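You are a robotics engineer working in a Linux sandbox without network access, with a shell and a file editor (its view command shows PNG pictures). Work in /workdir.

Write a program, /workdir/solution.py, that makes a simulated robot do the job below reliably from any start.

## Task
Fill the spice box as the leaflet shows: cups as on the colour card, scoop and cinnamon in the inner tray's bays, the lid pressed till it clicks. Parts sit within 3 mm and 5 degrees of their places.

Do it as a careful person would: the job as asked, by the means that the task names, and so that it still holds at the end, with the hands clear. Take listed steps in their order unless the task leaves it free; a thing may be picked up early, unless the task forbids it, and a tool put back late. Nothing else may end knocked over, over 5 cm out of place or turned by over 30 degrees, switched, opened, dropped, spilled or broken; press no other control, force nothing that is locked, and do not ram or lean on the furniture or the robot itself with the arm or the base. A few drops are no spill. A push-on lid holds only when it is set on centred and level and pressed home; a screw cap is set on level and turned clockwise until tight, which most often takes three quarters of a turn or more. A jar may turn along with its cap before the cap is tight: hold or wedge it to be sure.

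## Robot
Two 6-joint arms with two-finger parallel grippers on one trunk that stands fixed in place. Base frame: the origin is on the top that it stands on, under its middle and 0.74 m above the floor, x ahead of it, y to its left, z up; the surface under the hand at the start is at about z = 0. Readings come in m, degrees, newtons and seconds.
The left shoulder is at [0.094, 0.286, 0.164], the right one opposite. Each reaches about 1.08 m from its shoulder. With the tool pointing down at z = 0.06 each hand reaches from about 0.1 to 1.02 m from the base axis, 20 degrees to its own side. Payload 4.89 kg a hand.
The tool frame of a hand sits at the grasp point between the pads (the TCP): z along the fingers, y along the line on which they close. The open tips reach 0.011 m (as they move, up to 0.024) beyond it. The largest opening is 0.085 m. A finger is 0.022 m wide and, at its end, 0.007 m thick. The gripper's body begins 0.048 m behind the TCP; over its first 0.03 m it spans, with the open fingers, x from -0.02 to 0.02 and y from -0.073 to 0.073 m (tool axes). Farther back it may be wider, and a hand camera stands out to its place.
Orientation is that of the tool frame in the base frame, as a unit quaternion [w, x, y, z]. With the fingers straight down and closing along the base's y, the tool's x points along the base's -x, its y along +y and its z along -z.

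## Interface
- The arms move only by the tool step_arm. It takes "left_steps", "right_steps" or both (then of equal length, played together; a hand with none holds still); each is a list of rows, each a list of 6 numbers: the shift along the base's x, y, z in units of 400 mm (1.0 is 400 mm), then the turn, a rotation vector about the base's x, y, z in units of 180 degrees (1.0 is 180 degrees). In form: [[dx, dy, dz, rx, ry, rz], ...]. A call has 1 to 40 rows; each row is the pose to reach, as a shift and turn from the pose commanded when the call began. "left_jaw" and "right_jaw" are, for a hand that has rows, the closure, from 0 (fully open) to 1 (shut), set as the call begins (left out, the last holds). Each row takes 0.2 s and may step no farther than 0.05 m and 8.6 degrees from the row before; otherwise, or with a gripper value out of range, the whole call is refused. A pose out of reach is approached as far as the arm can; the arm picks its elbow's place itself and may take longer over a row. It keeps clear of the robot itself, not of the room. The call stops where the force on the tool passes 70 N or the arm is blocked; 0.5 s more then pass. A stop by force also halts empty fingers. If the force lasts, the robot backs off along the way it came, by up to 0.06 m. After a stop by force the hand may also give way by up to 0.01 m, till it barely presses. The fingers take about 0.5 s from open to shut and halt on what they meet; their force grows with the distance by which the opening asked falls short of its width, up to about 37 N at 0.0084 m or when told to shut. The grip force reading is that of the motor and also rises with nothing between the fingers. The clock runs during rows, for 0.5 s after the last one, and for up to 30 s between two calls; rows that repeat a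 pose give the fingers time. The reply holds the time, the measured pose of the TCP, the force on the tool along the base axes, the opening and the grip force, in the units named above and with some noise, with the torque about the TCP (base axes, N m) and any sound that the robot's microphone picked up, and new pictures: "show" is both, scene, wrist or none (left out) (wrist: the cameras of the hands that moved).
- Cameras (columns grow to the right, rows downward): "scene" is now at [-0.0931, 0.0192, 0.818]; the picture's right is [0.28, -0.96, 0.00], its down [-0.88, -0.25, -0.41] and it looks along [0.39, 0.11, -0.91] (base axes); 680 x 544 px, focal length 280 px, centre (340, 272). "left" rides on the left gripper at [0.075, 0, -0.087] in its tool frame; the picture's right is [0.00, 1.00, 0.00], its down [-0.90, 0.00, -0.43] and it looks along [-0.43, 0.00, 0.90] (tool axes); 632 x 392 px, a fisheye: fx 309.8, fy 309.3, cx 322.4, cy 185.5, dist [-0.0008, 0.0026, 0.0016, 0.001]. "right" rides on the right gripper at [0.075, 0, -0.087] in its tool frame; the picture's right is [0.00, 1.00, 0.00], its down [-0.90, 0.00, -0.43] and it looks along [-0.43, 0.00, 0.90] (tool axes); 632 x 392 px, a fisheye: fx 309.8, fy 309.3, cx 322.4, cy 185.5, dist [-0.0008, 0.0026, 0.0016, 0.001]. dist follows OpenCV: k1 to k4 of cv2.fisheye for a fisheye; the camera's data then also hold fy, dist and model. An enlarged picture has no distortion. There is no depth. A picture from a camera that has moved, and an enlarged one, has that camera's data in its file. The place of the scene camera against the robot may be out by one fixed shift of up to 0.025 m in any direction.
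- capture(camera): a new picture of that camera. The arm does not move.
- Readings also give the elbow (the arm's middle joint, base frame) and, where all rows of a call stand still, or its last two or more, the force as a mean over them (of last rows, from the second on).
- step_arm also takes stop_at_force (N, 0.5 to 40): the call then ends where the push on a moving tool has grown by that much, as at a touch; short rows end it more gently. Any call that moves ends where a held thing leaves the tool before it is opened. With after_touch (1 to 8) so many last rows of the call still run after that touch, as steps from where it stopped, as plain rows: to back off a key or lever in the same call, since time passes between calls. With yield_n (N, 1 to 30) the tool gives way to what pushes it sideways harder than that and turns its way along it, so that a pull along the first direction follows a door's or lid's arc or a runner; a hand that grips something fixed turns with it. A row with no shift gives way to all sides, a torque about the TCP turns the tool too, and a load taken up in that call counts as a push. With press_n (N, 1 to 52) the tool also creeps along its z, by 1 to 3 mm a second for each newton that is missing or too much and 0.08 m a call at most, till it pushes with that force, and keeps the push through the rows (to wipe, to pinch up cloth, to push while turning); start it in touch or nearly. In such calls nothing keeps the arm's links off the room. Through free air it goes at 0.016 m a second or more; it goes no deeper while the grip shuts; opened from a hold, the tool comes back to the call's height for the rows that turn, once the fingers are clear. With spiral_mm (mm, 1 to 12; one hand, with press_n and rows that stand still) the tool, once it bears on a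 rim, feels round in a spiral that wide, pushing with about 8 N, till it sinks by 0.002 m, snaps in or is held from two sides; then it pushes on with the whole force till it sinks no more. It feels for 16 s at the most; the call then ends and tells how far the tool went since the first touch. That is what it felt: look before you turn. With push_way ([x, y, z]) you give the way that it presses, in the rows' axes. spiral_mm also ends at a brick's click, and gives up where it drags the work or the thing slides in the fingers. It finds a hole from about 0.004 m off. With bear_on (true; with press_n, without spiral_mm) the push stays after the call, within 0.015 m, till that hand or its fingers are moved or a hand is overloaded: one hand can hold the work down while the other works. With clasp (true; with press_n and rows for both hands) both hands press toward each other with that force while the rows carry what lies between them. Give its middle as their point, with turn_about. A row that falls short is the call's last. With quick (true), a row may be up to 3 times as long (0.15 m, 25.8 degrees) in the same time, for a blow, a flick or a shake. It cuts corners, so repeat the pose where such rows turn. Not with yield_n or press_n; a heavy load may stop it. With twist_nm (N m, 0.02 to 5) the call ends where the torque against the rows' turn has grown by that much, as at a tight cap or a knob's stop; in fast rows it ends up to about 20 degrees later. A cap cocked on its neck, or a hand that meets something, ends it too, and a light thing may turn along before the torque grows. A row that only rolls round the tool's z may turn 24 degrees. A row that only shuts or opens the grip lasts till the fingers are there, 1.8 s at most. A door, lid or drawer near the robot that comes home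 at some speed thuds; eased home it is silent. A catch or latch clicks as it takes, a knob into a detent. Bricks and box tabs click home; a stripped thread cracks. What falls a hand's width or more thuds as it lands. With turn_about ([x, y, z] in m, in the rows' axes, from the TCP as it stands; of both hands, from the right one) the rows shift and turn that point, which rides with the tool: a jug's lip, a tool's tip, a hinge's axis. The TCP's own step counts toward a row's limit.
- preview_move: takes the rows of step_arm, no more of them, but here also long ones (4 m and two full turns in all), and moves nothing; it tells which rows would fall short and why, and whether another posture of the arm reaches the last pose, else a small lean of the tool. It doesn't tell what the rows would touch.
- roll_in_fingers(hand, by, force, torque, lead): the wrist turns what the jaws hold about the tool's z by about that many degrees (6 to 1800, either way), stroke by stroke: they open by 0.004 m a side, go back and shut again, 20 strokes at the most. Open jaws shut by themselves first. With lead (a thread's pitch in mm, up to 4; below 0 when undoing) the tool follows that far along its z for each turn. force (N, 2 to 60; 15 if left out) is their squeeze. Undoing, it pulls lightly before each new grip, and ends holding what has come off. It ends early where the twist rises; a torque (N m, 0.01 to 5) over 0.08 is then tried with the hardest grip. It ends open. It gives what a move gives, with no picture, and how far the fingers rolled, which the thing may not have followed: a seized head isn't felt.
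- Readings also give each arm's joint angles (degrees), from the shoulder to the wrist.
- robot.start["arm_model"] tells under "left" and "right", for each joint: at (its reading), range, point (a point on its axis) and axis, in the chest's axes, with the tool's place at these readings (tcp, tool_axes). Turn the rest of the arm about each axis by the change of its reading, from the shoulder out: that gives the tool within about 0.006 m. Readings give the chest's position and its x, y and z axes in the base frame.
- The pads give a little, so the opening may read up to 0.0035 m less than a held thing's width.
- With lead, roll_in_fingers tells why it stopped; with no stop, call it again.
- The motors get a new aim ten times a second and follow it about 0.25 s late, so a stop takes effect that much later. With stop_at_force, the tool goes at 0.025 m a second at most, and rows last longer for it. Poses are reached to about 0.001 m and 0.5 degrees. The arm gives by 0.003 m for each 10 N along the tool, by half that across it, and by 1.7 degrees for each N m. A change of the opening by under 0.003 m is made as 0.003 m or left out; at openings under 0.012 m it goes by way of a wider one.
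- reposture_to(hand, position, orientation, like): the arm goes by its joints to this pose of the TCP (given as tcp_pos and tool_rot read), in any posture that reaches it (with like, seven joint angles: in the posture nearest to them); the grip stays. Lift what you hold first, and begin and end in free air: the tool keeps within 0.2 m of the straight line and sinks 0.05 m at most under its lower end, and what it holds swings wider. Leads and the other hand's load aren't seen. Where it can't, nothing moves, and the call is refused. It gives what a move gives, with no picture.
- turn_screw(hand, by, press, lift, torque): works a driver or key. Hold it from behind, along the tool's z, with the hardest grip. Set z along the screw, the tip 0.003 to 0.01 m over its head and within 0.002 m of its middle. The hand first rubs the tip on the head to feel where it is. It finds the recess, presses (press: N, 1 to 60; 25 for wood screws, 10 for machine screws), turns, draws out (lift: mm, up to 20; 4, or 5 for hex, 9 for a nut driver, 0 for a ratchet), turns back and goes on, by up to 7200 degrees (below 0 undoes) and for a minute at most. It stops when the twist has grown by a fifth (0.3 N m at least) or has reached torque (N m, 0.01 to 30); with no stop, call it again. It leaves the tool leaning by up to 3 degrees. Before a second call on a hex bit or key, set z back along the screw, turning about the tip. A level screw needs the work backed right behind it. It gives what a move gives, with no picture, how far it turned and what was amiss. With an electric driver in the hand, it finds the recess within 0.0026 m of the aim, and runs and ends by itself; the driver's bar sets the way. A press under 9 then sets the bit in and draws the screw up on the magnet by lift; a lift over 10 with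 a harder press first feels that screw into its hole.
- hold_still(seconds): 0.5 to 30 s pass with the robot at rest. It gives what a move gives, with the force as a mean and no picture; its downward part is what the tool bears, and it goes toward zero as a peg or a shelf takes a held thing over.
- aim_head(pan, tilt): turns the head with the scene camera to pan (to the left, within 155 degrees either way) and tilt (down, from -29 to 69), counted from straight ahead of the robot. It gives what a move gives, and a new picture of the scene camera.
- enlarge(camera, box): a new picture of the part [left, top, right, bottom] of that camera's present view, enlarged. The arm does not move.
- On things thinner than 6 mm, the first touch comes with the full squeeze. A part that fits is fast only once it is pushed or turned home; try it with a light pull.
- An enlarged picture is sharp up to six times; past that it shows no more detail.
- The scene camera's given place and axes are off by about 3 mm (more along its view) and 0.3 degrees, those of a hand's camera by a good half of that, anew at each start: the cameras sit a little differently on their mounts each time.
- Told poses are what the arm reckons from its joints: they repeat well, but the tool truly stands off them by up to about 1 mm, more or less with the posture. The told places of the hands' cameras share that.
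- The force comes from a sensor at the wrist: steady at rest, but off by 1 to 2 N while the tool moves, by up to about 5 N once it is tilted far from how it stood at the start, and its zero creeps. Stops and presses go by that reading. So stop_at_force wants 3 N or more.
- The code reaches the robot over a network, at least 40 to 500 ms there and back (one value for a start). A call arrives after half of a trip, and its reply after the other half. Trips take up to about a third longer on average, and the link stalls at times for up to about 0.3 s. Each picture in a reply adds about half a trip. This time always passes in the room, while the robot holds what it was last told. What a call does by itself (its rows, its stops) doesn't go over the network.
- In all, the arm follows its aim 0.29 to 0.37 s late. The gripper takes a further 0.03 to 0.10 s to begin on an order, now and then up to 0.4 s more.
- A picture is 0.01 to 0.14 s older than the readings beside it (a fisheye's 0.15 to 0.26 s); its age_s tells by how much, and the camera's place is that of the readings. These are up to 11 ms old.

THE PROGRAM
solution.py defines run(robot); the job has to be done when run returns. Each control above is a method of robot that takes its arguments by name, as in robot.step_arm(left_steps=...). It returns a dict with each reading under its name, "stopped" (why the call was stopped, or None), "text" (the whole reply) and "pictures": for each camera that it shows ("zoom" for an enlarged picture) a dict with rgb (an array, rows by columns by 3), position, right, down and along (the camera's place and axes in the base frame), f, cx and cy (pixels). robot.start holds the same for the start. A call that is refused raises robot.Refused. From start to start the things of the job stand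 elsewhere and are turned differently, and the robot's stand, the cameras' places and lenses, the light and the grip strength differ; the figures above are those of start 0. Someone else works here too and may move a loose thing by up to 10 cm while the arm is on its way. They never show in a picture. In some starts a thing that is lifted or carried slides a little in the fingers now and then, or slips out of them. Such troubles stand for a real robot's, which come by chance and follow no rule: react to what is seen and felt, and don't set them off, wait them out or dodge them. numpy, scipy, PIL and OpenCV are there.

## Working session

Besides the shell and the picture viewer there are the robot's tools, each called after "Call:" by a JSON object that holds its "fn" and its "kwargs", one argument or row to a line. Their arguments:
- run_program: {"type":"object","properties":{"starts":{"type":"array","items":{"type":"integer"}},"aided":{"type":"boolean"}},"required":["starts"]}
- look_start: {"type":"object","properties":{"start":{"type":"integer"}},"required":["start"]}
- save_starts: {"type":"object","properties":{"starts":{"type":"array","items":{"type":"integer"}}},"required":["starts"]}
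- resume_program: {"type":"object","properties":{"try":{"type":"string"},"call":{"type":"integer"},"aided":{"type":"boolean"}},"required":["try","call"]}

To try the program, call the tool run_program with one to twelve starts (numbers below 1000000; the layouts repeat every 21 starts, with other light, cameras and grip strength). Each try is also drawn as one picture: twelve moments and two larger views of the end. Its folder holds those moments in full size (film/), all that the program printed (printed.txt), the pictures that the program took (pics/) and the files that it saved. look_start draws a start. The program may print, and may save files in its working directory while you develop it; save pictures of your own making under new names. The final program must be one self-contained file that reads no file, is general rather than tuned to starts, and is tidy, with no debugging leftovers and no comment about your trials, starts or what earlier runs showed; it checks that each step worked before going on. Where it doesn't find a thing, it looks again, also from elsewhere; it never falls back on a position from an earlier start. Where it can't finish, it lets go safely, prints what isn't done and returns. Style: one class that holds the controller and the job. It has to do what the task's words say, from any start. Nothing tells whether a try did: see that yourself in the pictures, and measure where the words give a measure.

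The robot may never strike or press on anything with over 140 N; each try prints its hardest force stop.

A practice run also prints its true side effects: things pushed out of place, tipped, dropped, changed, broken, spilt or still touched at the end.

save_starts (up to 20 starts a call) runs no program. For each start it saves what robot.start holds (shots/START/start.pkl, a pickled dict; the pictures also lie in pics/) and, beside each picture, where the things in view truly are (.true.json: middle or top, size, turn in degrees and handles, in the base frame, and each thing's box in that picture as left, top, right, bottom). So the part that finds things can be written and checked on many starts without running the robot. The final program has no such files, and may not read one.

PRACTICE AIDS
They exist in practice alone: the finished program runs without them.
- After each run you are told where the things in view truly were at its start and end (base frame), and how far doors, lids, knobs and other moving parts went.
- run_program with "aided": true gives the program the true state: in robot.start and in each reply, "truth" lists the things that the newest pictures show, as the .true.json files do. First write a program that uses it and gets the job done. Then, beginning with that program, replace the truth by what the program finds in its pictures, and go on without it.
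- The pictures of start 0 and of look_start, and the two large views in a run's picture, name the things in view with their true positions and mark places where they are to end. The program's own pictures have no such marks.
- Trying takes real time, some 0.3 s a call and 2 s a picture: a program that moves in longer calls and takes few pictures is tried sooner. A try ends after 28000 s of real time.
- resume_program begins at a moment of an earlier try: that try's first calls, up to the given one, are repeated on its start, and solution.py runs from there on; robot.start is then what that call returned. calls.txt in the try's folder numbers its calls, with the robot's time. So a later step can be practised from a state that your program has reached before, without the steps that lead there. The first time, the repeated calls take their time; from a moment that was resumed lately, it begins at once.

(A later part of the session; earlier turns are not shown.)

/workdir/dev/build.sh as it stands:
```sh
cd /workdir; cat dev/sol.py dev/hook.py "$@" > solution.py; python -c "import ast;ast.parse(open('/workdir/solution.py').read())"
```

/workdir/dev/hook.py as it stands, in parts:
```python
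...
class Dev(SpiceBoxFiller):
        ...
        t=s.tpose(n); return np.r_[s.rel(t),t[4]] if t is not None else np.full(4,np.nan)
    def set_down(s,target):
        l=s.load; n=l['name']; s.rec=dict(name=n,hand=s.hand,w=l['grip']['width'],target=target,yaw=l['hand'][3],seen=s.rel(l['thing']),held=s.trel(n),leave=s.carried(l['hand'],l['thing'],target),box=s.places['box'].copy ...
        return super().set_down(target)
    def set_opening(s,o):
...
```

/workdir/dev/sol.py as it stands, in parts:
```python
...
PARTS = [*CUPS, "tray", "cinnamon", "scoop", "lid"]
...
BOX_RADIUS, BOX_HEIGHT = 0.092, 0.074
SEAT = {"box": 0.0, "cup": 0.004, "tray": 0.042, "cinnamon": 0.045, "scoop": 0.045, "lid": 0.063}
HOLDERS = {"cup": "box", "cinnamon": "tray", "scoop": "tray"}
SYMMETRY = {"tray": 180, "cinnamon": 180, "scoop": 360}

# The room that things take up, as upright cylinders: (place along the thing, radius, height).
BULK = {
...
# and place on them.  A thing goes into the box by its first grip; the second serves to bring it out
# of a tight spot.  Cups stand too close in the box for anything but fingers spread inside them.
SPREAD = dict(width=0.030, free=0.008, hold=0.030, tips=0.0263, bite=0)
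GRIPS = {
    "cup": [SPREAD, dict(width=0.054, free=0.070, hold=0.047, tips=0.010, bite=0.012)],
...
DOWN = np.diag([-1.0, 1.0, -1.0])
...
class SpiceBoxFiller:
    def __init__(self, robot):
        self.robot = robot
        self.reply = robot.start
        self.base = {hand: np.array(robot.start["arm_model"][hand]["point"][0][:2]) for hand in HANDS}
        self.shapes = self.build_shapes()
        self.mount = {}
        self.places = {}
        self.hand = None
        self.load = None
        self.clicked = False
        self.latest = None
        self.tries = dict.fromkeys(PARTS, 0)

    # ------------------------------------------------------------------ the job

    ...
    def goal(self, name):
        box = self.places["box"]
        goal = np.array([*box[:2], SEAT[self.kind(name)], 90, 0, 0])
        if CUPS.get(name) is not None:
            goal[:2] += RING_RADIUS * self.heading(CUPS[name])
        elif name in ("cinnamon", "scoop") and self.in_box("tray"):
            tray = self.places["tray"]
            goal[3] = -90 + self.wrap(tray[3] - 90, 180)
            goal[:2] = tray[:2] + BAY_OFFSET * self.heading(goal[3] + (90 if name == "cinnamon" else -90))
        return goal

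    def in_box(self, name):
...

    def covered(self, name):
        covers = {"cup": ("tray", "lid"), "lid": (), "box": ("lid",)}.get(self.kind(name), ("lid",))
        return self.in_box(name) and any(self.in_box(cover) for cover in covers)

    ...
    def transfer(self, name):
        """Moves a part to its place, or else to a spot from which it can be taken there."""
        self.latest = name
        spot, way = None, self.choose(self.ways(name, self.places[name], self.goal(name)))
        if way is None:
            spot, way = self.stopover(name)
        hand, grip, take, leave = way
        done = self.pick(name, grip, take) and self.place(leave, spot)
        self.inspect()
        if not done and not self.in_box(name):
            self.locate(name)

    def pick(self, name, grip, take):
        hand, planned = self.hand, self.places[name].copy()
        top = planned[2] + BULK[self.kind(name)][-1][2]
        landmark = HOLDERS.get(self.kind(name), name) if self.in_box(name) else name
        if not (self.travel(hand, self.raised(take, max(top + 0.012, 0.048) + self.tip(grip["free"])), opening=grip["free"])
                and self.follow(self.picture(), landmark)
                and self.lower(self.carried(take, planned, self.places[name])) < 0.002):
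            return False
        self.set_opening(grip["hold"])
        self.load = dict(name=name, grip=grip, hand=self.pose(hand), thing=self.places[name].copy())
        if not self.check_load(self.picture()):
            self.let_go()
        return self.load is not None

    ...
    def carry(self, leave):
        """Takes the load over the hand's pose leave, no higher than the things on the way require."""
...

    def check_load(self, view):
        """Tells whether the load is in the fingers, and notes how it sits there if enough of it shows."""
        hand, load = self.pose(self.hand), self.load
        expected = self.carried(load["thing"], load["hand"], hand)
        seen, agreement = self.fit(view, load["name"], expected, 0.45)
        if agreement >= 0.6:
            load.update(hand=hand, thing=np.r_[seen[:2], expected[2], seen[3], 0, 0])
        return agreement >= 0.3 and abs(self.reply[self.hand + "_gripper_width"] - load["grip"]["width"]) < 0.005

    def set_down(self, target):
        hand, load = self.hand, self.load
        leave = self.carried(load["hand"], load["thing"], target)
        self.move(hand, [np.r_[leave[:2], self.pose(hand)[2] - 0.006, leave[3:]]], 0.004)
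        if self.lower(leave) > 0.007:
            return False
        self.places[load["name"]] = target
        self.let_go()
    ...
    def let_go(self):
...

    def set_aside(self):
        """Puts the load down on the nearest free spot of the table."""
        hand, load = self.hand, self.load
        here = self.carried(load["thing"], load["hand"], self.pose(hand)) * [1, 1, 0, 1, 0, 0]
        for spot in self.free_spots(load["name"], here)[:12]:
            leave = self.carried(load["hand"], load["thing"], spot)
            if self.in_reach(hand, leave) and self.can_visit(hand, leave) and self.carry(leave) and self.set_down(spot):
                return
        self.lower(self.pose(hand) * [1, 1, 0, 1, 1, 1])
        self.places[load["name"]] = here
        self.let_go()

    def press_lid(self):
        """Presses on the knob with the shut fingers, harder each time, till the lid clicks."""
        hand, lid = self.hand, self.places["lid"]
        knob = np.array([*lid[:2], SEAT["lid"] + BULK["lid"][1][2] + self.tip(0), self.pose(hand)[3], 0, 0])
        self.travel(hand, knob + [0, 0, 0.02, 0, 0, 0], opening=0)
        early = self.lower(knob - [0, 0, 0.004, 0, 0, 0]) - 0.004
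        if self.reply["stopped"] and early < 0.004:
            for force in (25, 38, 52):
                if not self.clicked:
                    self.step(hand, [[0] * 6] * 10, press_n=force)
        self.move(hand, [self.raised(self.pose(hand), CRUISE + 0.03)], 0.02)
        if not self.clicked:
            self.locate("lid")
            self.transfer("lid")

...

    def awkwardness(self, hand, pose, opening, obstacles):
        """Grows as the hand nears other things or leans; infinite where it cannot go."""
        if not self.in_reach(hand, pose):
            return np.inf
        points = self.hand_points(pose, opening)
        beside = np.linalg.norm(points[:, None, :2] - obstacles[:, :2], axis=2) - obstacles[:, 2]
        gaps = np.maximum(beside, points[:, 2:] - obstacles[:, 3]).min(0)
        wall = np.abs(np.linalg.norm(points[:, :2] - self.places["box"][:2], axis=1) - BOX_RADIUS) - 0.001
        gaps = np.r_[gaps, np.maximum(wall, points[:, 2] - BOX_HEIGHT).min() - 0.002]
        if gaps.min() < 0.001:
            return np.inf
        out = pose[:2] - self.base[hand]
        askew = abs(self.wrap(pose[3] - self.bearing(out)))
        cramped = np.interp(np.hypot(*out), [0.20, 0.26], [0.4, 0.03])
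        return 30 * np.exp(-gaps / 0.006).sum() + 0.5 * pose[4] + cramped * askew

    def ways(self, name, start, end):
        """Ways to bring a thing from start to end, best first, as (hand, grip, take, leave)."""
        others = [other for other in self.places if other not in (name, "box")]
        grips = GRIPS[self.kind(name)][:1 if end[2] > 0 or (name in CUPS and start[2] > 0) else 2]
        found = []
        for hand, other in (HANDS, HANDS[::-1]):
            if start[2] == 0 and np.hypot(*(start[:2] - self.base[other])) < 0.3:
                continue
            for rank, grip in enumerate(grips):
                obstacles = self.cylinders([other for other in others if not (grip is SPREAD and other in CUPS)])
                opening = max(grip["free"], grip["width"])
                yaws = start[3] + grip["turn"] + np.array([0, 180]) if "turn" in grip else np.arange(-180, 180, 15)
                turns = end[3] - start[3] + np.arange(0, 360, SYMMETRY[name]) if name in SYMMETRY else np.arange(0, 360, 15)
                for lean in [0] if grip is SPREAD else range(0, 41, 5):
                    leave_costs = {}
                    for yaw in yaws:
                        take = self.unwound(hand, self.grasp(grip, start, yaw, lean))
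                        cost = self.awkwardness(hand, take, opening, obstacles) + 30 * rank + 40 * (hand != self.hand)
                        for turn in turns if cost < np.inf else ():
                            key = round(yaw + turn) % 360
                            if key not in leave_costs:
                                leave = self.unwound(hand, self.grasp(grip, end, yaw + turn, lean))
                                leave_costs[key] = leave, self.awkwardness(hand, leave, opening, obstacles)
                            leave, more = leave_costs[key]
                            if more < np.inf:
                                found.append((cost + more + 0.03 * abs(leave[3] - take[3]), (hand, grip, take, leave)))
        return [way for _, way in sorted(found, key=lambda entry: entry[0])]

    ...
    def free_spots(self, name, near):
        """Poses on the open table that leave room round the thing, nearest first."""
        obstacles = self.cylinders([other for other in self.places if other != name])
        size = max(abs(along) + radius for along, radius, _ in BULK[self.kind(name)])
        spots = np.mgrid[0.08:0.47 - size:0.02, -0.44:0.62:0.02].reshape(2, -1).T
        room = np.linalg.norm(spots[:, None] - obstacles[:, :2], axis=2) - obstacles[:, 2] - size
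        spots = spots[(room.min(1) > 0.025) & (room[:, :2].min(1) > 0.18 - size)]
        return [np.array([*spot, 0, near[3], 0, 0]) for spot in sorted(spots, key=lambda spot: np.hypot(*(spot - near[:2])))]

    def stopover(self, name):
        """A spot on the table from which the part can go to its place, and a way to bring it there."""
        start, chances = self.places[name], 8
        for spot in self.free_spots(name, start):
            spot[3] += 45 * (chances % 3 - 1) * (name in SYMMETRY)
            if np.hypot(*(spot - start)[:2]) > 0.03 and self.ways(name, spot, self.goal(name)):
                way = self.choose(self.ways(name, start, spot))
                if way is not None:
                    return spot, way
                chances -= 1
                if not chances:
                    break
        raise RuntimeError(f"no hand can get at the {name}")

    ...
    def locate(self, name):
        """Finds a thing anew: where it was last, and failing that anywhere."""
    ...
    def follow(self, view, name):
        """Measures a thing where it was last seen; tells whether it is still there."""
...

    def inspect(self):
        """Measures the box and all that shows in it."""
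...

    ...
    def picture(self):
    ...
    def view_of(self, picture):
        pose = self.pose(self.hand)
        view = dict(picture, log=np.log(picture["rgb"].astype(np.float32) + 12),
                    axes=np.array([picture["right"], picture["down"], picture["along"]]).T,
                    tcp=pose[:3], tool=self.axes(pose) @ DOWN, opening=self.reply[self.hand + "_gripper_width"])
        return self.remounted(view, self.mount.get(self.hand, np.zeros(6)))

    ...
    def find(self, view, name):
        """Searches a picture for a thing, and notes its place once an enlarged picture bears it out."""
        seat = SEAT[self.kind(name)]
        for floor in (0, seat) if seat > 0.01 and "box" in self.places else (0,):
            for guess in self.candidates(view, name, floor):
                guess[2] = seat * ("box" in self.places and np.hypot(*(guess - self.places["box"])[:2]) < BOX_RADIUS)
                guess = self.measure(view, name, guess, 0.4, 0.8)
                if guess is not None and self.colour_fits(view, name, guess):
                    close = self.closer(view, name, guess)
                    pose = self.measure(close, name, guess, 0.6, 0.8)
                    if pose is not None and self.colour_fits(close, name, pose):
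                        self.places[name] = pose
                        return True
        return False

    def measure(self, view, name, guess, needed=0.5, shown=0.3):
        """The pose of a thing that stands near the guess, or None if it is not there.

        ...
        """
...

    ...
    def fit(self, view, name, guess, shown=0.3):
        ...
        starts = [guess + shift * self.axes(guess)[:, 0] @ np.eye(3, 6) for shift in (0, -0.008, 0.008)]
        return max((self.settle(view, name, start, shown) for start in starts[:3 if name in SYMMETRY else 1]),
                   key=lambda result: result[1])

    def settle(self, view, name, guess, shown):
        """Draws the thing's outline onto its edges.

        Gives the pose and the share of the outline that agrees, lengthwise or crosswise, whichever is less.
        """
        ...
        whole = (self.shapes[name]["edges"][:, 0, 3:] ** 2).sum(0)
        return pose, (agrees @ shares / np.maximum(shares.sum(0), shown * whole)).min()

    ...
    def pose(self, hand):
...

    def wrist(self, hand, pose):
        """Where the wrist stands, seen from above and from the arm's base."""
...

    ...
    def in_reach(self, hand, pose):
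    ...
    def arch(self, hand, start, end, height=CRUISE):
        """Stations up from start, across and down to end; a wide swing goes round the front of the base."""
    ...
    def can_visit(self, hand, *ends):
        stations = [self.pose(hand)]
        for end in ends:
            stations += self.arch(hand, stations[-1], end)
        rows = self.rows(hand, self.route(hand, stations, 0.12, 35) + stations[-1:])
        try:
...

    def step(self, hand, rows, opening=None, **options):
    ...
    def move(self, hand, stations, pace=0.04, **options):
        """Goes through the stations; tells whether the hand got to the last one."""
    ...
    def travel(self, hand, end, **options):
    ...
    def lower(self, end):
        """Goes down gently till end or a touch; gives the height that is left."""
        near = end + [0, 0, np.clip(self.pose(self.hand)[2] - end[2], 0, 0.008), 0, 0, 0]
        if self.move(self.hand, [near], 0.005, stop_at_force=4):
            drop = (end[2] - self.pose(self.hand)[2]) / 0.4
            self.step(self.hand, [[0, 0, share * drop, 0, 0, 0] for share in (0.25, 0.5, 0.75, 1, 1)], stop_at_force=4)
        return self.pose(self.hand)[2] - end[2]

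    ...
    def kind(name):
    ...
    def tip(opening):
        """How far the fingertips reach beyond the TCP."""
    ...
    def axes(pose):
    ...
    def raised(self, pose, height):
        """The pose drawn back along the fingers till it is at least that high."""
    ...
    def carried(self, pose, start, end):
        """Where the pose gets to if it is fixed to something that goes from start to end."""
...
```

```bash
cd /workdir; python - <<'EOF'
p='/workdir/dev/sol.py'; s=open(p).read()
def rep(a,b):
    global s
    assert s.count(a)==1,(s.count(a),a)
    s=s.replace(a,b)
rep('''SYMMETRY = {"tray": 180, "cinnamon": 180, "scoop": 360}
''','''SYMMETRY = {"tray": 180, "cinnamon": 180, "scoop": 360}
LONG = ("cinnamon", "scoop")
''')
rep('''# of a tight spot.  Cups stand too close in the box for anything but fingers spread inside them.
SPREAD = dict(width=0.030, free=0.008, hold=0.030, tips=0.0263, bite=0)''','''# of a tight spot.  Cups stand too close in the box for anything but fingers spread inside them.
# These reach almost to the spice, so they let go a little higher, lest they drag it as they shut.
SPREAD = dict(width=0.030, free=0.008, hold=0.030, tips=0.0247, bite=0, spare=0.0018)''')
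rep('''        self.tries = dict.fromkeys(PARTS, 0)
''','''        self.tries = dict.fromkeys(PARTS, 0)
        self.balks = []
''')
rep('''        elif name in ("cinnamon", "scoop") and self.in_box("tray"):''','''        elif name in LONG and self.in_box("tray"):''')
rep('''    def covered(self, name):''','''    def grounded(self, name, pose):
        """The pose upright, at the height at which the thing would stand there."""
        inside = "box" in self.places and np.hypot(*(pose - self.places["box"])[:2]) < BOX_RADIUS
        return np.r_[pose[:2], SEAT[self.kind(name)] * inside, pose[3], 0, 0]

    def covered(self, name):''')
rep('''        if not (self.travel(hand, self.raised(take, max(top + 0.012, 0.048) + self.tip(grip["free"])), opening=grip["free"])
                and self.follow(self.picture(), landmark)
                and self.lower(self.carried(take, planned, self.places[name])) < 0.002):
            return False
''','''        arrived = self.travel(hand, self.raised(take, max(top + 0.012, 0.048) + self.tip(grip["free"])), opening=grip["free"])
        if arrived and not self.follow(self.picture(), landmark):
            return False
        if not arrived or self.lower(self.carried(take, planned, self.places[name])) > 0.002:
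            self.balks.append((name, hand, round(take[3] / 15), take[4]))
            return False
''')
rep('''        if agreement >= 0.6:
            load.update(hand=hand, thing=np.r_[seen[:2], expected[2], seen[3], 0, 0])
        return agreement >= 0.3 and abs(self.reply[self.hand + "_gripper_width"] - load["grip"]["width"]) < 0.005

    def set_down(self, target):
        hand, load = self.hand, self.load
        leave = self.carried(load["hand"], load["thing"], target)
        self.move(hand, [np.r_[leave[:2], self.pose(hand)[2] - 0.006, leave[3:]]], 0.004)
        if self.lower(leave) > 0.007:
            return False
''','''        if agreement >= 0.65:
            load.update(hand=hand, thing=np.r_[seen[:2], expected[2], seen[3], 0, 0])
        return agreement >= 0.42 if load["grip"] is SPREAD else abs(self.opening() - load["grip"]["width"]) < 0.005

    def dropped(self):
        """Whether pinching fingers have shut on nothing."""
        return self.load["grip"] is not SPREAD and self.opening() < self.load["grip"]["hold"] + 0.002

    def set_down(self, target, leeway=0.007):
        """Lets the load go at the target, unless it touches something more than leeway too early."""
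        hand, load = self.hand, self.load
        leave = self.carried(load["hand"], load["thing"], target) + [0, 0, load["grip"].get("spare", 0), 0, 0, 0]
        self.move(hand, [np.r_[leave[:2], self.pose(hand)[2] - 0.006, leave[3:]]], 0.004)
        if self.lower(leave) > leeway or self.dropped():
            return False
''')
old=s[s.index('    def set_aside(self):'):s.index('    def press_lid(self):')]
rep(old,'''    def set_aside(self):
        """Frees the hand: puts the load, if it is still there, on a free spot near where it came from."""
        hand, load, name = self.hand, self.load, self.load["name"]
        for spot in self.free_spots(name, self.places[name])[:20]:
            leave = self.carried(load["hand"], load["thing"], spot)
            if (not self.dropped() and self.in_reach(hand, leave) and self.can_visit(hand, leave)
                    and self.carry(leave) and self.set_down(spot, 0.025)):
                return
        if not self.dropped():
            self.lower(self.pose(hand) * [1, 1, 0, 1, 1, 1])
        self.places[name] = self.grounded(name, self.carried(load["thing"], load["hand"], self.pose(hand)))
        self.let_go()

''')
rep('''    def awkwardness(self, hand, pose, opening, obstacles):
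        """Grows as the hand nears other things or leans; infinite where it cannot go."""''','''    def awkwardness(self, hand, pose, opening, obstacles, margin):
        """Grows as the hand nears other things or leans; infinite where it cannot go with that margin to the box."""''')
rep('''        gaps = np.r_[gaps, np.maximum(wall, points[:, 2] - BOX_HEIGHT).min() - 0.002]''','''        gaps = np.r_[gaps, np.maximum(wall, points[:, 2] - BOX_HEIGHT).min() - margin]''')
rep('''                        cost = self.awkwardness(hand, take, opening, obstacles) + 30 * rank + 40 * (hand != self.hand)
''','''                        cost = (self.awkwardness(hand, take, opening, obstacles, 0 if start[2] else 0.002) + 30 * rank
                                + 40 * (hand != self.hand) + 60 * self.balks.count((name, hand, round(take[3] / 15), lean)))
''')
rep('''self.awkwardness(hand, leave, opening, obstacles)''','''self.awkwardness(hand, leave, opening, obstacles, 0.002)''')
rep('''        """Poses on the open table that leave room round the thing, nearest first."""''','''        """Poses on the open table, a little way from near, that leave room round the thing; nearest first."""''')
rep('''        spots = spots[(room.min(1) > 0.025) & (room[:, :2].min(1) > 0.18 - size)]
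''','''        spots = spots[(room.min(1) > 0.025) & (room[:, :2].min(1) > 0.18 - size) & (np.hypot(*(spots - near[:2]).T) > 0.06)]
''')
rep('''            if np.hypot(*(spot - start)[:2]) > 0.03 and self.ways(name, spot, self.goal(name)):''','''            if self.ways(name, spot, self.goal(name)):''')
rep('''tool=self.axes(pose) @ DOWN, opening=self.reply[self.hand + "_gripper_width"])''','''tool=self.axes(pose) @ DOWN, opening=self.opening())''')
rep('''                guess[2] = seat * ("box" in self.places and np.hypot(*(guess - self.places["box"])[:2]) < BOX_RADIUS)
                guess = self.measure(view, name, guess, 0.4, 0.8)''','''                guess = self.measure(view, name, self.grounded(name, guess), 0.4, 0.8)''')
rep('''starts[:3 if name in SYMMETRY else 1]''','''starts[:3 if name in LONG else 1]''')
rep('''        Gives the pose and the share of the outline that agrees, lengthwise or crosswise, whichever is less.''','''        Gives the pose and the share of the outline that agrees; for long things, of their ends or their sides.''')
rep('''        return pose, (agrees @ shares / np.maximum(shares.sum(0), shown * whole)).min()''','''        agreeing, counted = agrees @ shares, np.maximum(shares.sum(0), shown * whole)
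        return pose, (agreeing / counted).min() if name in LONG else agreeing.sum() / counted.sum()''')
rep('''    def wrist(self, hand, pose):''','''    def opening(self):
        return self.reply[self.hand + "_gripper_width"]

    def wrist(self, hand, pose):''')
rep('''        stations = [self.pose(hand)]
        for end in ends:
            stations += self.arch(hand, stations[-1], end)
''','''        """Whether the arm can go to these poses in turn, with a little height to spare."""
        stations = [self.pose(hand)]
        for end in ends:
            stations += self.arch(hand, stations[-1], end - [0, 0, 0.006, 0, 0, 0])
''')
rep('''        if self.move(self.hand, [near], 0.005, stop_at_force=4):
            drop = (end[2] - self.pose(self.hand)[2]) / 0.4
            self.step(self.hand, [[0, 0, share * drop, 0, 0, 0] for share in (0.25, 0.5, 0.75, 1, 1)], stop_at_force=4)
''','''        free = self.move(self.hand, [near], 0.005, stop_at_force=4)
        for _ in range(3):
            drop = end[2] - self.pose(self.hand)[2]
            if free and abs(drop) > 0.0005:
                free = self.step(self.hand, [[0, 0, min(row / 4, 1) * drop / 0.4, 0, 0, 0] for row in range(1, 6)], stop_at_force=4)
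''')
open(p,'w').write(s)
p='/workdir/dev/hook.py'; s=open(p).read()
rep("def set_down(s,target):","def set_down(s,target,*a):")
rep("return super().set_down(target)","return super().set_down(target,*a)")
open(p,'w').write(s)
EOF
sh dev/build.sh; python dev/t_q.py salt,cardamom,chilli,turmeric,cumin,coriander,mustard,tray,box,lid '020_*' | grep -v "^('find"
```

```text
('check_loadF', 'cup', 0.03, np.False_) 10 med 0.45 0.86(start13:67) 0.84(start14:28) 0.79 0.62 0.60 0.30 0.30
('check_loadF', 'cup', 0.03, np.True_) 168 med 0.76 0.49(start1:37) 0.51(start16:32) 0.55 0.56 0.57 0.57 0.59
('check_loadF', 'cup', 0.054, np.True_) 50 med 0.95 0.82(start14:42) 0.82(start15:57) 0.83 0.88 0.88 0.89 0.89
('check_loadF', 'lid', 0.028, np.True_) 20 med 0.92 0.84(start5:96) 0.85(start15:108) 0.86 0.86 0.86 0.87 0.87
('check_loadF', 'tray', 0.021, np.True_) 23 med 0.81 0.73(start14:78) 0.73(start15:82) 0.75 0.75 0.75 0.77 0.78
('inspectZ', 'box', 0, np.False_) 1 med 0.67 0.67(start15:84)
('inspectZ', 'box', 0, np.True_) 169 med 1.00 0.67(start13:91) 0.67(start13:96) 0.68 0.68 0.68 0.68 0.68
('inspectZ', 'cup', 0, np.False_) 3 med 0.22 0.24(start10:89) 0.22(start10:75) 0.20
('inspectZ', 'cup', 0, np.True_) 439 med 0.83 0.59(start9:31) 0.65(start9:36) 0.66 0.66 0.66 0.67 0.67
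('inspectZ', 'lid', 0, np.True_) 10 med 0.90 0.83(start15:110) 0.84(start7:101) 0.86 0.86 0.89 0.90 0.93
('inspectZ', 'tray', 0, np.True_) 54 med 0.96 0.92(start14:80) 0.93(start1:107) 0.93 0.94 0.94 0.94 0.95
('pickF', 'box', 0, np.True_) 3 med 1.00 0.84(start14:71) 1.00(start16:31) 1.00
('pickF', 'cup', 0, np.False_) 3 med 1.00 1.00(start13:66) 1.00(start13:36) 0.19
('pickF', 'cup', 0, np.True_) 109 med 0.98 0.83(start14:41) 0.84(start13:61) 0.85 0.85 0.87 0.87 0.88
('pickF', 'lid', 0, np.True_) 10 med 1.00 0.97(start13:102) 0.98(start10:132) 0.99 1.00 1.00 1.00 1.00
('pickF', 'tray', 0, np.True_) 17 med 0.87 0.77(start0:102) 0.79(start0:107) 0.79 0.79 0.81 0.85 0.86
('placeF', 'box', 0.03, np.True_) 85 med 0.92 0.74(start13:58) 0.78(start13:68) 0.80 0.83 0.84 0.85 0.85
('placeF', 'tray', 0.012, np.True_) 14 med 0.78 0.73(start8:85) 0.75(start10:129) 0.76 0.76 0.77 0.77 0.78
('placeF', 'tray', 0.072, np.True_) 11 med 0.68 0.66(start10:117) 0.66(start5:74) 0.66 0.68 0.68 0.68 0.69
```

```bash
cd /workdir; python - <<'EOF'
p='/workdir/dev/sol.py'; s=open(p).read()
def rep(a,b):
    global s
    assert s.count(a)==1,(s.count(a),a)
    s=s.replace(a,b)
rep('''        arrived = self.travel(hand, self.raised(take, max(top + 0.012, 0.048) + self.tip(grip["free"])), opening=grip["free"])
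        if arrived and not self.follow(self.picture(), landmark):
            return False
        if not arrived or self.lower(self.carried(take, planned, self.places[name])) > 0.002:
            self.balks.append((name, hand, round(take[3] / 15), take[4]))
            return False
''','''        hover = self.raised(take, max(top + 0.012, 0.048) + self.tip(grip["free"]))
        if not (self.travel(hand, hover, opening=grip["free"]) and self.follow(self.picture(), landmark)
                and self.lower(self.carried(take, planned, self.places[name])) < 0.002):
            return False
''')
rep('''        self.inspect()
        if not done and not self.in_box(name):
            self.locate(name)
''','''        self.inspect()
        if not done:
            self.balks.append((name, hand, round(take[3] / 15), take[4]))
            if not self.in_box(name):
                self.locate(name)
''')
open(p,'w').write(s)
EOF
sh dev/build.sh
```

```text
(no output)
```

Call:
{"fn": "run_program", "kwargs": {
  "starts": [38,39,40,23,24,25,27,33,9,10,11,1],
  "aided": true
}}

```text
start 38: the program ran to its end; ended at 746 s after 393 calls; force stops 0; side effects: none; picture: runs/022_start38/film.png
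truly, at the start (base frame, m): spice box middle [0.217, 0.132, 0.037], turned 3.0 degrees; salt cup middle [0.386, 0.123, 0.019], turned 154.0 degrees; turmeric cup middle [0.455, 0.469, 0.019], turned -55.0 degrees; chilli cup middle [0.15, 0.309, 0.019], turned 127.0 degrees; cardamom cup middle [0.477, 0.191, 0.019], turned 113.0 degrees; mustard seed cup middle [0.051, 0.214, 0.019], turned -26.0 degrees; coriander cup middle [0.331, 0.392, 0.019], turned -18.0 degrees; cumin cup middle [0.38, 0.252, 0.019], turned 106.0 degrees; inner tray middle [0.229, -0.124, 0.014], turned -97.0 degrees; spice scoop middle [0.419, -0.302, 0.007], turned 30.0 degrees; cinnamon bundle middle [0.541, -0.317, 0.009], turned -14.0 degrees; spice box lid middle [0.473, -0.04, 0.02], turned -90.0 degrees; spice box leaflet middle [0.651, 0.332, 0.133], turned -88.0 degrees; colour card middle [0.682, -0.085, 0.124], turned -90.0 degrees
truly, at the end (base frame, m): spice box middle [0.218, 0.133, 0.037], turned 3.0 degrees; salt cup middle [0.219, 0.132, 0.023], turned 138.0 degrees; turmeric cup middle [0.159, 0.134, 0.023], turned -55.0 degrees; chilli cup middle [0.189, 0.082, 0.023], turned -173.0 degrees; cardamom cup middle [0.247, 0.081, 0.023], turned 113.0 degrees; mustard seed cup middle [0.276, 0.133, 0.023], turned -131.0 degrees; coriander cup middle [0.248, 0.184, 0.023], turned 12.0 degrees; cumin cup middle [0.189, 0.184, 0.023], turned 106.0 degrees; inner tray middle [0.219, 0.133, 0.056], turned -90.0 degrees; spice scoop middle [0.178, 0.133, 0.052], turned -87.0 degrees; cinnamon bundle middle [0.26, 0.133, 0.054], turned -90.0 degrees; spice box lid middle [0.218, 0.133, 0.082], turned -90.0 degrees
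The spice box is filled and its lid has clicked shut.
END tries {'salt': 2, 'chilli': 2, 'mustard': 2, 'lid': 2}

start 39: the program ran to its end; ended at 596 s after 430 calls; force stops 0; side effects: none; picture: runs/022_start39/film.png
truly, at the start (base frame, m): spice box middle [0.293, -0.004, 0.037], turned -88.0 degrees; salt cup middle [0.368, 0.222, 0.019], turned 176.0 degrees; turmeric cup middle [0.497, 0.389, 0.019], turned -50.0 degrees; chilli cup middle [0.271, 0.204, 0.019], turned -98.0 degrees; cardamom cup middle [0.459, 0.277, 0.019], turned 169.0 degrees; coriander cup middle [0.069, 0.204, 0.019], turned 147.0 degrees; cumin cup middle [0.466, 0.125, 0.019], turned -21.0 degrees; inner tray middle [0.399, -0.45, 0.014], turned 84.0 degrees; spice scoop middle [0.265, -0.154, 0.007], turned -167.0 degrees; cinnamon bundle middle [0.172, -0.191, 0.009], turned 176.0 degrees; spice box lid middle [0.473, -0.14, 0.02], turned -90.0 degrees; colour card middle [0.682, -0.185, 0.124], turned -90.0 degrees; spice box leaflet middle [0.658, 0.201, 0.133], turned -89.0 degrees
truly, at the end (base frame, m): spice box middle [0.293, -0.004, 0.037], turned -88.0 degrees; salt cup middle [0.293, -0.004, 0.023], turned 176.0 degrees; turmeric cup middle [0.235, -0.004, 0.023], turned -50.0 degrees; chilli cup middle [0.264, -0.055, 0.023], turned -143.0 degrees; cardamom cup middle [0.324, -0.056, 0.023], turned 168.0 degrees; mustard seed cup middle [0.353, -0.005, 0.023], turned -55.0 degrees; coriander cup middle [0.323, 0.047, 0.023], turned 131.0 degrees; cumin cup middle [0.263, 0.047, 0.023], turned -21.0 degrees; inner tray middle [0.293, -0.004, 0.056], turned 90.0 degrees; spice scoop middle [0.252, -0.006, 0.052], turned -89.0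 degrees; cinnamon bundle middle [0.336, -0.005, 0.054], turned -90.0 degrees; spice box lid middle [0.293, -0.004, 0.082], turned -90.0 degrees; colour card middle [0.682, -0.185, 0.124], turned -90.0 degrees
The spice box is filled and its lid has clicked shut.
END tries {'chilli': 2, 'coriander': 2, 'mustard': 2, 'lid': 2}

start 40: the program ran to its end; ended at 677 s after 378 calls; force stops 0; side effects: none; picture: runs/022_start40/film.png
truly, at the start (base frame, m): spice box middle [0.221, 0.022, 0.037], turned -166.0 degrees; salt cup middle [0.293, 0.349, 0.019], turned 130.0 degrees; turmeric cup middle [0.052, 0.229, 0.019], turned 160.0 degrees; chilli cup middle [0.449, 0.329, 0.019], turned -34.0 degrees; cardamom cup middle [0.05, 0.116, 0.019], turned -155.0 degrees; mustard seed cup middle [0.447, 0.192, 0.019], turned -146.0 degrees; coriander cup middle [0.433, 0.07, 0.019], turned 117.0 degrees; cumin cup middle [0.395, 0.447, 0.019], turned -164.0 degrees; inner tray middle [0.151, -0.237, 0.014], turned -112.0 degrees; spice scoop middle [0.391, -0.372, 0.007], turned -122.0 degrees; cinnamon bundle middle [0.264, -0.469, 0.009], turned -125.0 degrees; spice box lid middle [0.469, -0.203, 0.02], turned -90.0 degrees; colour card middle [0.682, -0.185, 0.124], turned -90.0 degrees; spice box leaflet middle [0.634, 0.227, 0.133], turned -92.0 degrees
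truly, at the end (base frame, m): spice box middle [0.222, 0.022, 0.037], turned -166.0 degrees; salt cup middle [0.222, 0.021, 0.023], turned 100.0 degrees; turmeric cup middle [0.164, 0.022, 0.023], turned 69.0 degrees; chilli cup middle [0.191, -0.03, 0.023], turned -35.0 degrees; cardamom cup middle [0.251, -0.03, 0.023], turned -110.0 degrees; mustard seed cup middle [0.281, 0.021, 0.023], turned -132.0 degrees; coriander cup middle [0.252, 0.073, 0.023], turned 118.0 degrees; cumin cup middle [0.192, 0.074, 0.023], turned -165.0 degrees; inner tray middle [0.221, 0.022, 0.056], turned -90.0 degrees; spice scoop middle [0.18, 0.022, 0.052], turned -89.0 degrees; cinnamon bundle middle [0.263, 0.021, 0.054], turned -90.0 degrees; spice box lid middle [0.222, 0.022, 0.082], turned -90.0 degrees; colour card middle [0.682, -0.185, 0.124], turned -90.0 degrees
The spice box is filled and its lid has clicked shut.
END tries {'turmeric': 2, 'lid': 2}

start 23: the program ran to its end; ended at 566 s after 430 calls; force stops 0; side effects: none; picture: runs/022_start23/film.png
truly, at the start (base frame, m): spice box middle [0.206, 0.13, 0.037], turned 168.0 degrees; salt cup middle [0.39, 0.125, 0.019], turned -56.0 degrees; turmeric cup middle [0.292, 0.566, 0.019], turned -151.0 degrees; chilli cup middle [0.439, 0.248, 0.019], turned 149.0 degrees; cardamom cup middle [0.388, 0.457, 0.019], turned 83.0 degrees; mustard seed cup middle [0.31, 0.362, 0.019], turned 167.0 degrees; coriander cup middle [0.21, 0.349, 0.019], turned -106.0 degrees; cumin cup middle [0.216, 0.464, 0.019], turned 110.0 degrees; inner tray middle [0.176, -0.117, 0.014], turned 85.0 degrees; spice scoop middle [0.238, -0.351, 0.007], turned -44.0 degrees; cinnamon bundle middle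 [0.398, -0.24, 0.009], turned -16.0 degrees; spice box lid middle [0.456, -0.043, 0.02], turned -92.0 degrees; spice box leaflet middle [0.64, 0.294, 0.133], turned -87.0 degrees; colour card middle [0.682, -0.085, 0.124], turned -90.0 degrees
truly, at the end (base frame, m): spice box middle [0.206, 0.13, 0.037], turned 168.0 degrees; salt cup middle [0.207, 0.131, 0.023], turned -71.0 degrees; turmeric cup middle [0.147, 0.131, 0.023], turned -152.0 degrees; chilli cup middle [0.178, 0.078, 0.023], turned 150.0 degrees; cardamom cup middle [0.236, 0.079, 0.023], turned 82.0 degrees; mustard seed cup middle [0.265, 0.132, 0.023], turned 167.0 degrees; coriander cup middle [0.235, 0.18, 0.023], turned -32.0 degrees; cumin cup middle [0.176, 0.181, 0.023], turned 99.0 degrees; inner tray middle [0.207, 0.129, 0.056], turned 90.0 degrees; spice scoop middle [0.166, 0.13, 0.052], turned -90.0 degrees; cinnamon bundle middle [0.249, 0.129, 0.054], turned 90.0 degrees; spice box lid middle [0.206, 0.13, 0.082], turned -92.0 degrees
The spice box is filled and its lid has clicked shut.
END tries {'cumin': 2, 'coriander': 2, 'cinnamon': 2, 'lid': 2}

start 24: the program ran to its end; ended at 776 s after 563 calls; force stops 0; side effects: none; picture: runs/022_start24/film.png
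truly, at the start (base frame, m): spice box middle [0.286, 0.109, 0.037], turned -88.0 degrees; salt cup middle [0.372, 0.453, 0.019], turned 177.0 degrees; turmeric cup middle [0.218, 0.413, 0.019], turned 118.0 degrees; chilli cup middle [0.478, 0.461, 0.019], turned 154.0 degrees; cardamom cup middle [0.475, 0.188, 0.019], turned 65.0 degrees; mustard seed cup middle [0.442, 0.327, 0.019], turned -73.0 degrees; coriander cup middle [0.242, 0.309, 0.019], turned 54.0 degrees; cumin cup middle [0.126, 0.27, 0.019], turned -46.0 degrees; inner tray middle [0.167, -0.106, 0.014], turned -85.0 degrees; spice scoop middle [0.093, -0.267, 0.007], turned 4.0 degrees; cinnamon bundle middle [0.374, -0.291, 0.009], turned -83.0 degrees; spice box lid middle [0.455, -0.119, 0.02], turned -91.0 degrees; colour card middle [0.682, -0.085, 0.124], turned -90.0 degrees; spice box leaflet middle [0.649, 0.342, 0.133], turned -92.0 degrees
truly, at the end (base frame, m): spice box middle [0.335, 0.039, 0.037], turned -88.0 degrees; salt cup middle [0.335, 0.037, 0.023], turned 161.0 degrees; turmeric cup middle [0.276, 0.037, 0.023], turned 117.0 degrees; chilli cup middle [0.307, -0.013, 0.023], turned -162.0 degrees; cardamom cup middle [0.364, -0.013, 0.023], turned 50.0 degrees; mustard seed cup middle [0.395, 0.038, 0.023], turned -73.0 degrees; coriander cup middle [0.364, 0.09, 0.023], turned 22.0 degrees; cumin cup middle [0.305, 0.088, 0.023], turned -46.0 degrees; inner tray middle [0.335, 0.038, 0.056], turned -90.0 degrees; spice scoop middle [0.292, 0.038, 0.052], turned -90.0 degrees; cinnamon bundle middle [0.378, 0.038, 0.054], turned -90.0 degrees; spice box lid middle [0.335, 0.039, 0.082], turned -91.0 degrees
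The spice box is filled and its lid has clicked shut.
END tries {'salt': 3, 'turmeric': 2, 'cumin': 2, 'coriander': 2, 'scoop': 3, 'lid': 2}

start 25: the program ran to its end; ended at 187 s after 132 calls; force stops 0; side effects: none; picture: runs/022_start25/film.png
truly, at the start (base frame, m): spice box middle [0.298, 0.1, 0.037], turned -90.0 degrees; salt cup middle [0.294, 0.276, 0.019], turned 70.0 degrees; turmeric cup middle [0.257, 0.591, 0.019], turned -16.0 degrees; chilli cup middle [0.421, 0.422, 0.019], turned -140.0 degrees; cardamom cup middle [0.445, 0.283, 0.019], turned -105.0 degrees; mustard seed cup middle [0.31, 0.434, 0.019], turned -102.0 degrees; coriander cup middle [0.196, 0.332, 0.019], turned 116.0 degrees; cumin cup middle [0.143, 0.199, 0.019], turned 125.0 degrees; inner tray middle [0.206, -0.146, 0.014], turned 175.0 degrees; spice scoop middle [0.251, -0.312, 0.007], turned 100.0 degrees; cinnamon bundle middle [0.515, -0.26, 0.009], turned -24.0 degrees; spice box lid middle [0.447, -0.089, 0.02], turned -94.0 degrees; colour card middle [0.682, -0.085, 0.124], turned -90.0 degrees; spice box leaflet middle [0.644, 0.299, 0.133], turned -85.0 degrees
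truly, at the end (base frame, m): spice box middle [0.298, 0.1, 0.037], turned -90.0 degrees; salt cup middle [0.294, 0.276, 0.019], turned 70.0 degrees; turmeric cup middle [0.257, 0.591, 0.019], turned -16.0 degrees; chilli cup middle [0.421, 0.422, 0.019], turned -140.0 degrees; cardamom cup middle [0.445, 0.283, 0.019], turned -105.0 degrees; mustard seed cup middle [0.31, 0.434, 0.019], turned -102.0 degrees; coriander cup middle [0.196, 0.332, 0.019], turned 116.0 degrees; cumin cup middle [0.143, 0.199, 0.019], turned 125.0 degrees; inner tray middle [0.206, -0.146, 0.014], turned 175.0 degrees; spice scoop middle [0.251, -0.312, 0.007], turned 100.0 degrees; cinnamon bundle middle [0.515, -0.26, 0.009], turned -24.0 degrees; spice box lid middle [0.447, -0.089, 0.02], turned -94.0 degrees
Stopped: the lid cannot be found. Not done: salt, cardamom, chilli, turmeric, cumin, coriander, mustard, tray, cinnamon, scoop, lid.
END tries {'salt': 0, 'cardamom': 0, 'chilli': 0, 'turmeric': 0, 'cumin': 0, 'coriander': 0, 'mustard': 0, 'tray': 0, 'cinnamon': 0, 'scoop': 0, 'lid': 0}

start 27: the program ran to its end; ended at 601 s after 419 calls; force stops 0; side effects: none; picture: runs/022_start27/film.png
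truly, at the start (base frame, m): spice box middle [0.273, -0.001, 0.037], turned -93.0 degrees; salt cup middle [0.453, 0.292, 0.019], turned 112.0 degrees; turmeric cup middle [0.361, 0.268, 0.019], turned -160.0 degrees; chilli cup middle [0.244, 0.205, 0.019], turned -100.0 degrees; cardamom cup middle [0.484, 0.372, 0.019], turned -1.0 degrees; mustard seed cup middle [0.399, 0.411, 0.019], turned 0.0 degrees; coriander cup middle [0.265, 0.305, 0.019], turned -87.0 degrees; cumin cup middle [0.451, 0.143, 0.019], turned 43.0 degrees; inner tray middle [0.206, -0.224, 0.014], turned 89.0 degrees; spice scoop middle [0.235, -0.348, 0.007], turned 3.0 degrees; cinnamon bundle middle [0.481, -0.385, 0.009], turned 13.0 degrees; spice box lid middle [0.473, -0.14, 0.02], turned -90.0 degrees; colour card middle [0.682, -0.185, 0.124], turned -90.0 degrees; spice box leaflet middle [0.655, 0.204, 0.133], turned -88.0 degrees
truly, at the end (base frame, m): spice box middle [0.273, 0.0, 0.037], turned -93.0 degrees; salt cup middle [0.274, -0.002, 0.023], turned 81.0 degrees; turmeric cup middle [0.214, -0.001, 0.023], turned -145.0 degrees; chilli cup middle [0.244, -0.052, 0.023], turned -144.0 degrees; cardamom cup middle [0.303, -0.051, 0.023], turned -16.0 degrees; mustard seed cup middle [0.332, -0.001, 0.023], turned 0.0 degrees; coriander cup middle [0.304, 0.051, 0.023], turned -101.0 degrees; cumin cup middle [0.243, 0.051, 0.023], turned 28.0 degrees; inner tray middle [0.273, 0.0, 0.056], turned 90.0 degrees; spice scoop middle [0.231, 0.0, 0.052], turned -91.0 degrees; cinnamon bundle middle [0.315, 0.0, 0.054], turned -90.0 degrees; spice box lid middle [0.273, 0.0, 0.082], turned -90.0 degrees; colour card middle [0.682, -0.185, 0.124], turned -90.0 degrees
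The spice box is filled and its lid has clicked shut.
END tries {'coriander': 2, 'cinnamon': 2, 'lid': 2}

start 33: the program ran to its end; ended at 733 s after 497 calls; force stops 0; side effects: none; picture: runs/022_start33/film.png
truly, at the start (base frame, m): spice box middle [0.292, 0.077, 0.037], turned -88.0 degrees; salt cup middle [0.484, 0.256, 0.019], turned 39.0 degrees; turmeric cup middle [0.377, 0.347, 0.019], turned 79.0 degrees; chilli cup middle [0.391, 0.229, 0.019], turned -100.0 degrees; cardamom cup middle [0.478, 0.486, 0.019], turned 0.0 degrees; mustard seed cup middle [0.236, 0.551, 0.019], turned 13.0 degrees; coriander cup middle [0.287, 0.412, 0.019], turned 110.0 degrees; cumin cup middle [0.077, 0.14, 0.019], turned 8.0 degrees; inner tray middle [0.161, -0.127, 0.014], turned -2.0 degrees; spice scoop middle [0.306, -0.224, 0.007], turned -137.0 degrees; cinnamon bundle middle [0.21, -0.279, 0.009], turned -41.0 degrees; spice box lid middle [0.473, -0.04, 0.02], turned -90.0 degrees; colour card middle [0.682, -0.085, 0.124], turned -90.0 degrees; spice box leaflet middle [0.662, 0.311, 0.133], turned -88.0 degrees
truly, at the end (base frame, m): spice box middle [0.292, 0.078, 0.037], turned -88.0 degrees; salt cup middle [0.294, 0.077, 0.023], turned 39.0 degrees; turmeric cup middle [0.234, 0.078, 0.023], turned 79.0 degrees; chilli cup middle [0.262, 0.025, 0.023], turned -116.0 degrees; cardamom cup middle [0.323, 0.026, 0.023], turned -11.0 degrees; mustard seed cup middle [0.351, 0.078, 0.023], turned 14.0 degrees; coriander cup middle [0.321, 0.129, 0.023], turned 109.0 degrees; cumin cup middle [0.264, 0.129, 0.023], turned 24.0 degrees; inner tray middle [0.293, 0.078, 0.056], turned 90.0 degrees; spice scoop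 middle [0.251, 0.076, 0.052], turned -89.0 degrees; cinnamon bundle middle [0.336, 0.078, 0.054], turned 90.0 degrees; spice box lid middle [0.292, 0.078, 0.082], turned -90.0 degrees
The spice box is filled and its lid has clicked shut.
END tries {'cardamom': 2, 'chilli': 2, 'coriander': 4, 'mustard': 2, 'lid': 2}

start 9: the program ran to its end; ended at 710 s after 488 calls; force stops 0; side effects: none; picture: runs/022_start9/film.png
truly, at the start (base frame, m): spice box middle [0.226, 0.012, 0.037], turned -102.0 degrees; salt cup middle [0.407, 0.093, 0.019], turned 133.0 degrees; chilli cup middle [0.097, 0.238, 0.019], turned -8.0 degrees; cardamom cup middle [0.312, 0.187, 0.019], turned 176.0 degrees; mustard seed cup middle [0.28, 0.446, 0.019], turned 65.0 degrees; coriander cup middle [0.382, 0.497, 0.019], turned -134.0 degrees; cumin cup middle [0.223, 0.217, 0.019], turned -69.0 degrees; inner tray middle [0.072, -0.239, 0.014], turned -149.0 degrees; spice scoop middle [0.278, -0.46, 0.007], turned 96.0 degrees; cinnamon bundle middle [0.399, -0.391, 0.009], turned 29.0 degrees; spice box lid middle [0.423, -0.14, 0.02], turned -90.0 degrees; colour card middle [0.632, -0.185, 0.124], turned -90.0 degrees; spice box leaflet middle [0.607, 0.244, 0.133], turned -89.0 degrees
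truly, at the end (base frame, m): spice box middle [0.226, 0.012, 0.037], turned -102.0 degrees; salt cup middle [0.227, 0.012, 0.023], turned 133.0 degrees; turmeric cup middle [0.167, 0.012, 0.023], turned 3.0 degrees; chilli cup middle [0.196, -0.04, 0.023], turned -37.0 degrees; cardamom cup middle [0.256, -0.039, 0.023], turned 176.0 degrees; mustard seed cup middle [0.285, 0.012, 0.023], turned 65.0 degrees; coriander cup middle [0.256, 0.064, 0.023], turned -134.0 degrees; cumin cup middle [0.197, 0.065, 0.023], turned -68.0 degrees; inner tray middle [0.226, 0.012, 0.056], turned -90.0 degrees; spice scoop middle [0.184, 0.012, 0.052], turned -90.0 degrees; cinnamon bundle middle [0.267, 0.012, 0.054], turned 90.0 degrees; spice box lid middle [0.226, 0.012, 0.082], turned -90.0 degrees; colour card middle [0.632, -0.185, 0.124], turned -90.0 degrees
The spice box is filled and its lid has clicked shut.
END tries {'chilli': 2, 'turmeric': 2, 'mustard': 2, 'cinnamon': 3, 'lid': 2}

start 10: the program ran to its end; ended at 545 s after 404 calls; force stops 0; side effects: none; picture: runs/022_start10/film.png
truly, at the start (base frame, m): spice box middle [0.19, 0.021, 0.037], turned 76.0 degrees; salt cup middle [0.311, 0.38, 0.019], turned 27.0 degrees; turmeric cup middle [0.481, 0.429, 0.019], turned 76.0 degrees; chilli cup middle [0.416, 0.154, 0.019], turned -83.0 degrees; cardamom cup middle [0.198, 0.242, 0.019], turned -176.0 degrees; mustard seed cup middle [0.382, 0.063, 0.019], turned -154.0 degrees; coriander cup middle [0.323, 0.265, 0.019], turned -153.0 degrees; cumin cup middle [0.085, 0.211, 0.019], turned -140.0 degrees; inner tray middle [0.219, -0.214, 0.014], turned 92.0 degrees; spice scoop middle [0.509, -0.323, 0.007], turned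 -109.0 degrees; cinnamon bundle middle [0.288, -0.507, 0.009], turned 148.0 degrees; spice box lid middle [0.457, -0.145, 0.02], turned -92.0 degrees; spice box leaflet middle [0.653, 0.227, 0.133], turned -92.0 degrees; colour card middle [0.682, -0.185, 0.124], turned -90.0 degrees
truly, at the end (base frame, m): spice box middle [0.19, 0.021, 0.037], turned 76.0 degrees; salt cup middle [0.192, 0.021, 0.023], turned -2.0 degrees; turmeric cup middle [0.132, 0.021, 0.023], turned 2.0 degrees; chilli cup middle [0.161, -0.032, 0.023], turned -83.0 degrees; cardamom cup middle [0.221, -0.031, 0.023], turned 169.0 degrees; mustard seed cup middle [0.25, 0.021, 0.023], turned -139.0 degrees; coriander cup middle [0.22, 0.072, 0.023], turned -154.0 degrees; cumin cup middle [0.161, 0.071, 0.023], turned -124.0 degrees; inner tray middle [0.191, 0.021, 0.056], turned 90.0 degrees; spice scoop middle [0.15, 0.02, 0.052], turned -90.0 degrees; cinnamon bundle middle [0.233, 0.021, 0.054], turned -90.0 degrees; spice box lid middle [0.19, 0.021, 0.082], turned -92.0 degrees; colour card middle [0.682, -0.185, 0.124], turned -90.0 degrees
The spice box is filled and its lid has clicked shut.
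END tries {'cardamom': 2, 'cumin': 2, 'lid': 2}

start 11: the program ran to its end; ended at 704 s after 438 calls; force stops 0; side effects: none; picture: runs/022_start11/film.png
truly, at the start (base frame, m): spice box middle [0.298, 0.1, 0.037], turned -90.0 degrees; salt cup middle [0.082, 0.116, 0.019], turned 159.0 degrees; turmeric cup middle [0.206, 0.41, 0.019], turned -106.0 degrees; chilli cup middle [0.38, 0.398, 0.019], turned 104.0 degrees; cardamom cup middle [0.481, 0.392, 0.019], turned 171.0 degrees; mustard seed cup middle [0.441, 0.5, 0.019], turned -95.0 degrees; coriander cup middle [0.073, 0.221, 0.019], turned 88.0 degrees; cumin cup middle [0.412, 0.272, 0.019], turned -127.0 degrees; inner tray middle [0.222, -0.14, 0.014], turned -79.0 degrees; spice scoop middle [0.173, -0.319, 0.007], turned -178.0 degrees; cinnamon bundle middle [0.322, -0.296, 0.009], turned -3.0 degrees; spice box lid middle [0.473, -0.04, 0.02], turned -90.0 degrees; spice box leaflet middle [0.661, 0.362, 0.133], turned -86.0 degrees; colour card middle [0.682, -0.085, 0.124], turned -90.0 degrees
truly, at the end (base frame, m): spice box middle [0.299, 0.101, 0.037], turned -90.0 degrees; salt cup middle [0.299, 0.1, 0.023], turned -171.0 degrees; turmeric cup middle [0.24, 0.1, 0.023], turned -106.0 degrees; chilli cup middle [0.268, 0.049, 0.023], turned 89.0 degrees; cardamom cup middle [0.328, 0.049, 0.023], turned 141.0 degrees; mustard seed cup middle [0.358, 0.1, 0.023], turned -95.0 degrees; coriander cup middle [0.329, 0.152, 0.023], turned 73.0 degrees; cumin cup middle [0.27, 0.153, 0.023], turned -157.0 degrees; inner tray middle [0.3, 0.1, 0.056], turned -90.0 degrees; spice scoop middle [0.257, 0.1, 0.052], turned -90.0 degrees; cinnamon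 bundle middle [0.34, 0.1, 0.054], turned -90.0 degrees; spice box lid middle [0.299, 0.101, 0.082], turned -90.0 degrees
The spice box is filled and its lid has clicked shut.
END tries {'salt': 2, 'turmeric': 2, 'coriander': 2, 'lid': 2}

start 1: the program ran to its end; ended at 694 s after 514 calls; force stops 0; side effects: none; picture: runs/022_start1/film.png
truly, at the start (base frame, m): spice box middle [0.146, 0.198, 0.037], turned -31.0 degrees; salt cup middle [0.359, 0.276, 0.019], turned 93.0 degrees; turmeric cup middle [0.345, 0.111, 0.019], turned 1.0 degrees; chilli cup middle [0.463, 0.123, 0.019], turned -93.0 degrees; cardamom cup middle [0.188, 0.574, 0.019], turned -144.0 degrees; mustard seed cup middle [0.244, 0.386, 0.019], turned -146.0 degrees; coriander cup middle [0.417, 0.411, 0.019], turned 98.0 degrees; cumin cup middle [0.402, 0.545, 0.019], turned 5.0 degrees; inner tray middle [0.216, -0.086, 0.014], turned 53.0 degrees; spice scoop middle [0.447, -0.227, 0.007], turned -93.0 degrees; cinnamon bundle middle [0.24, -0.274, 0.009], turned -57.0 degrees; spice box lid middle [0.458, -0.038, 0.02], turned -90.0 degrees; spice box leaflet middle [0.639, 0.289, 0.133], turned -88.0 degrees; colour card middle [0.677, -0.161, 0.124], turned -90.0 degrees
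truly, at the end (base frame, m): spice box middle [0.147, 0.198, 0.037], turned -31.0 degrees; salt cup middle [0.146, 0.197, 0.023], turned 48.0 degrees; turmeric cup middle [0.089, 0.198, 0.023], turned -28.0 degrees; chilli cup middle [0.118, 0.146, 0.023], turned -122.0 degrees; cardamom cup middle [0.177, 0.147, 0.023], turned 170.0 degrees; mustard seed cup middle [0.206, 0.198, 0.023], turned -147.0 degrees; coriander cup middle [0.176, 0.249, 0.023], turned 95.0 degrees; cumin cup middle [0.117, 0.25, 0.023], turned 19.0 degrees; inner tray middle [0.148, 0.198, 0.056], turned 90.0 degrees; spice scoop middle [0.105, 0.197, 0.052], turned -90.0 degrees; cinnamon bundle middle [0.189, 0.199, 0.054], turned -90.0 degrees; spice box lid middle [0.147, 0.198, 0.082], turned -90.0 degrees; colour card middle [0.677, -0.161, 0.124], turned -90.0 degrees
The spice box is filled and its lid has clicked shut.
END tries {'cardamom': 2, 'cumin': 2, 'coriander': 3, 'mustard': 2, 'tray': 2, 'lid': 2}
```

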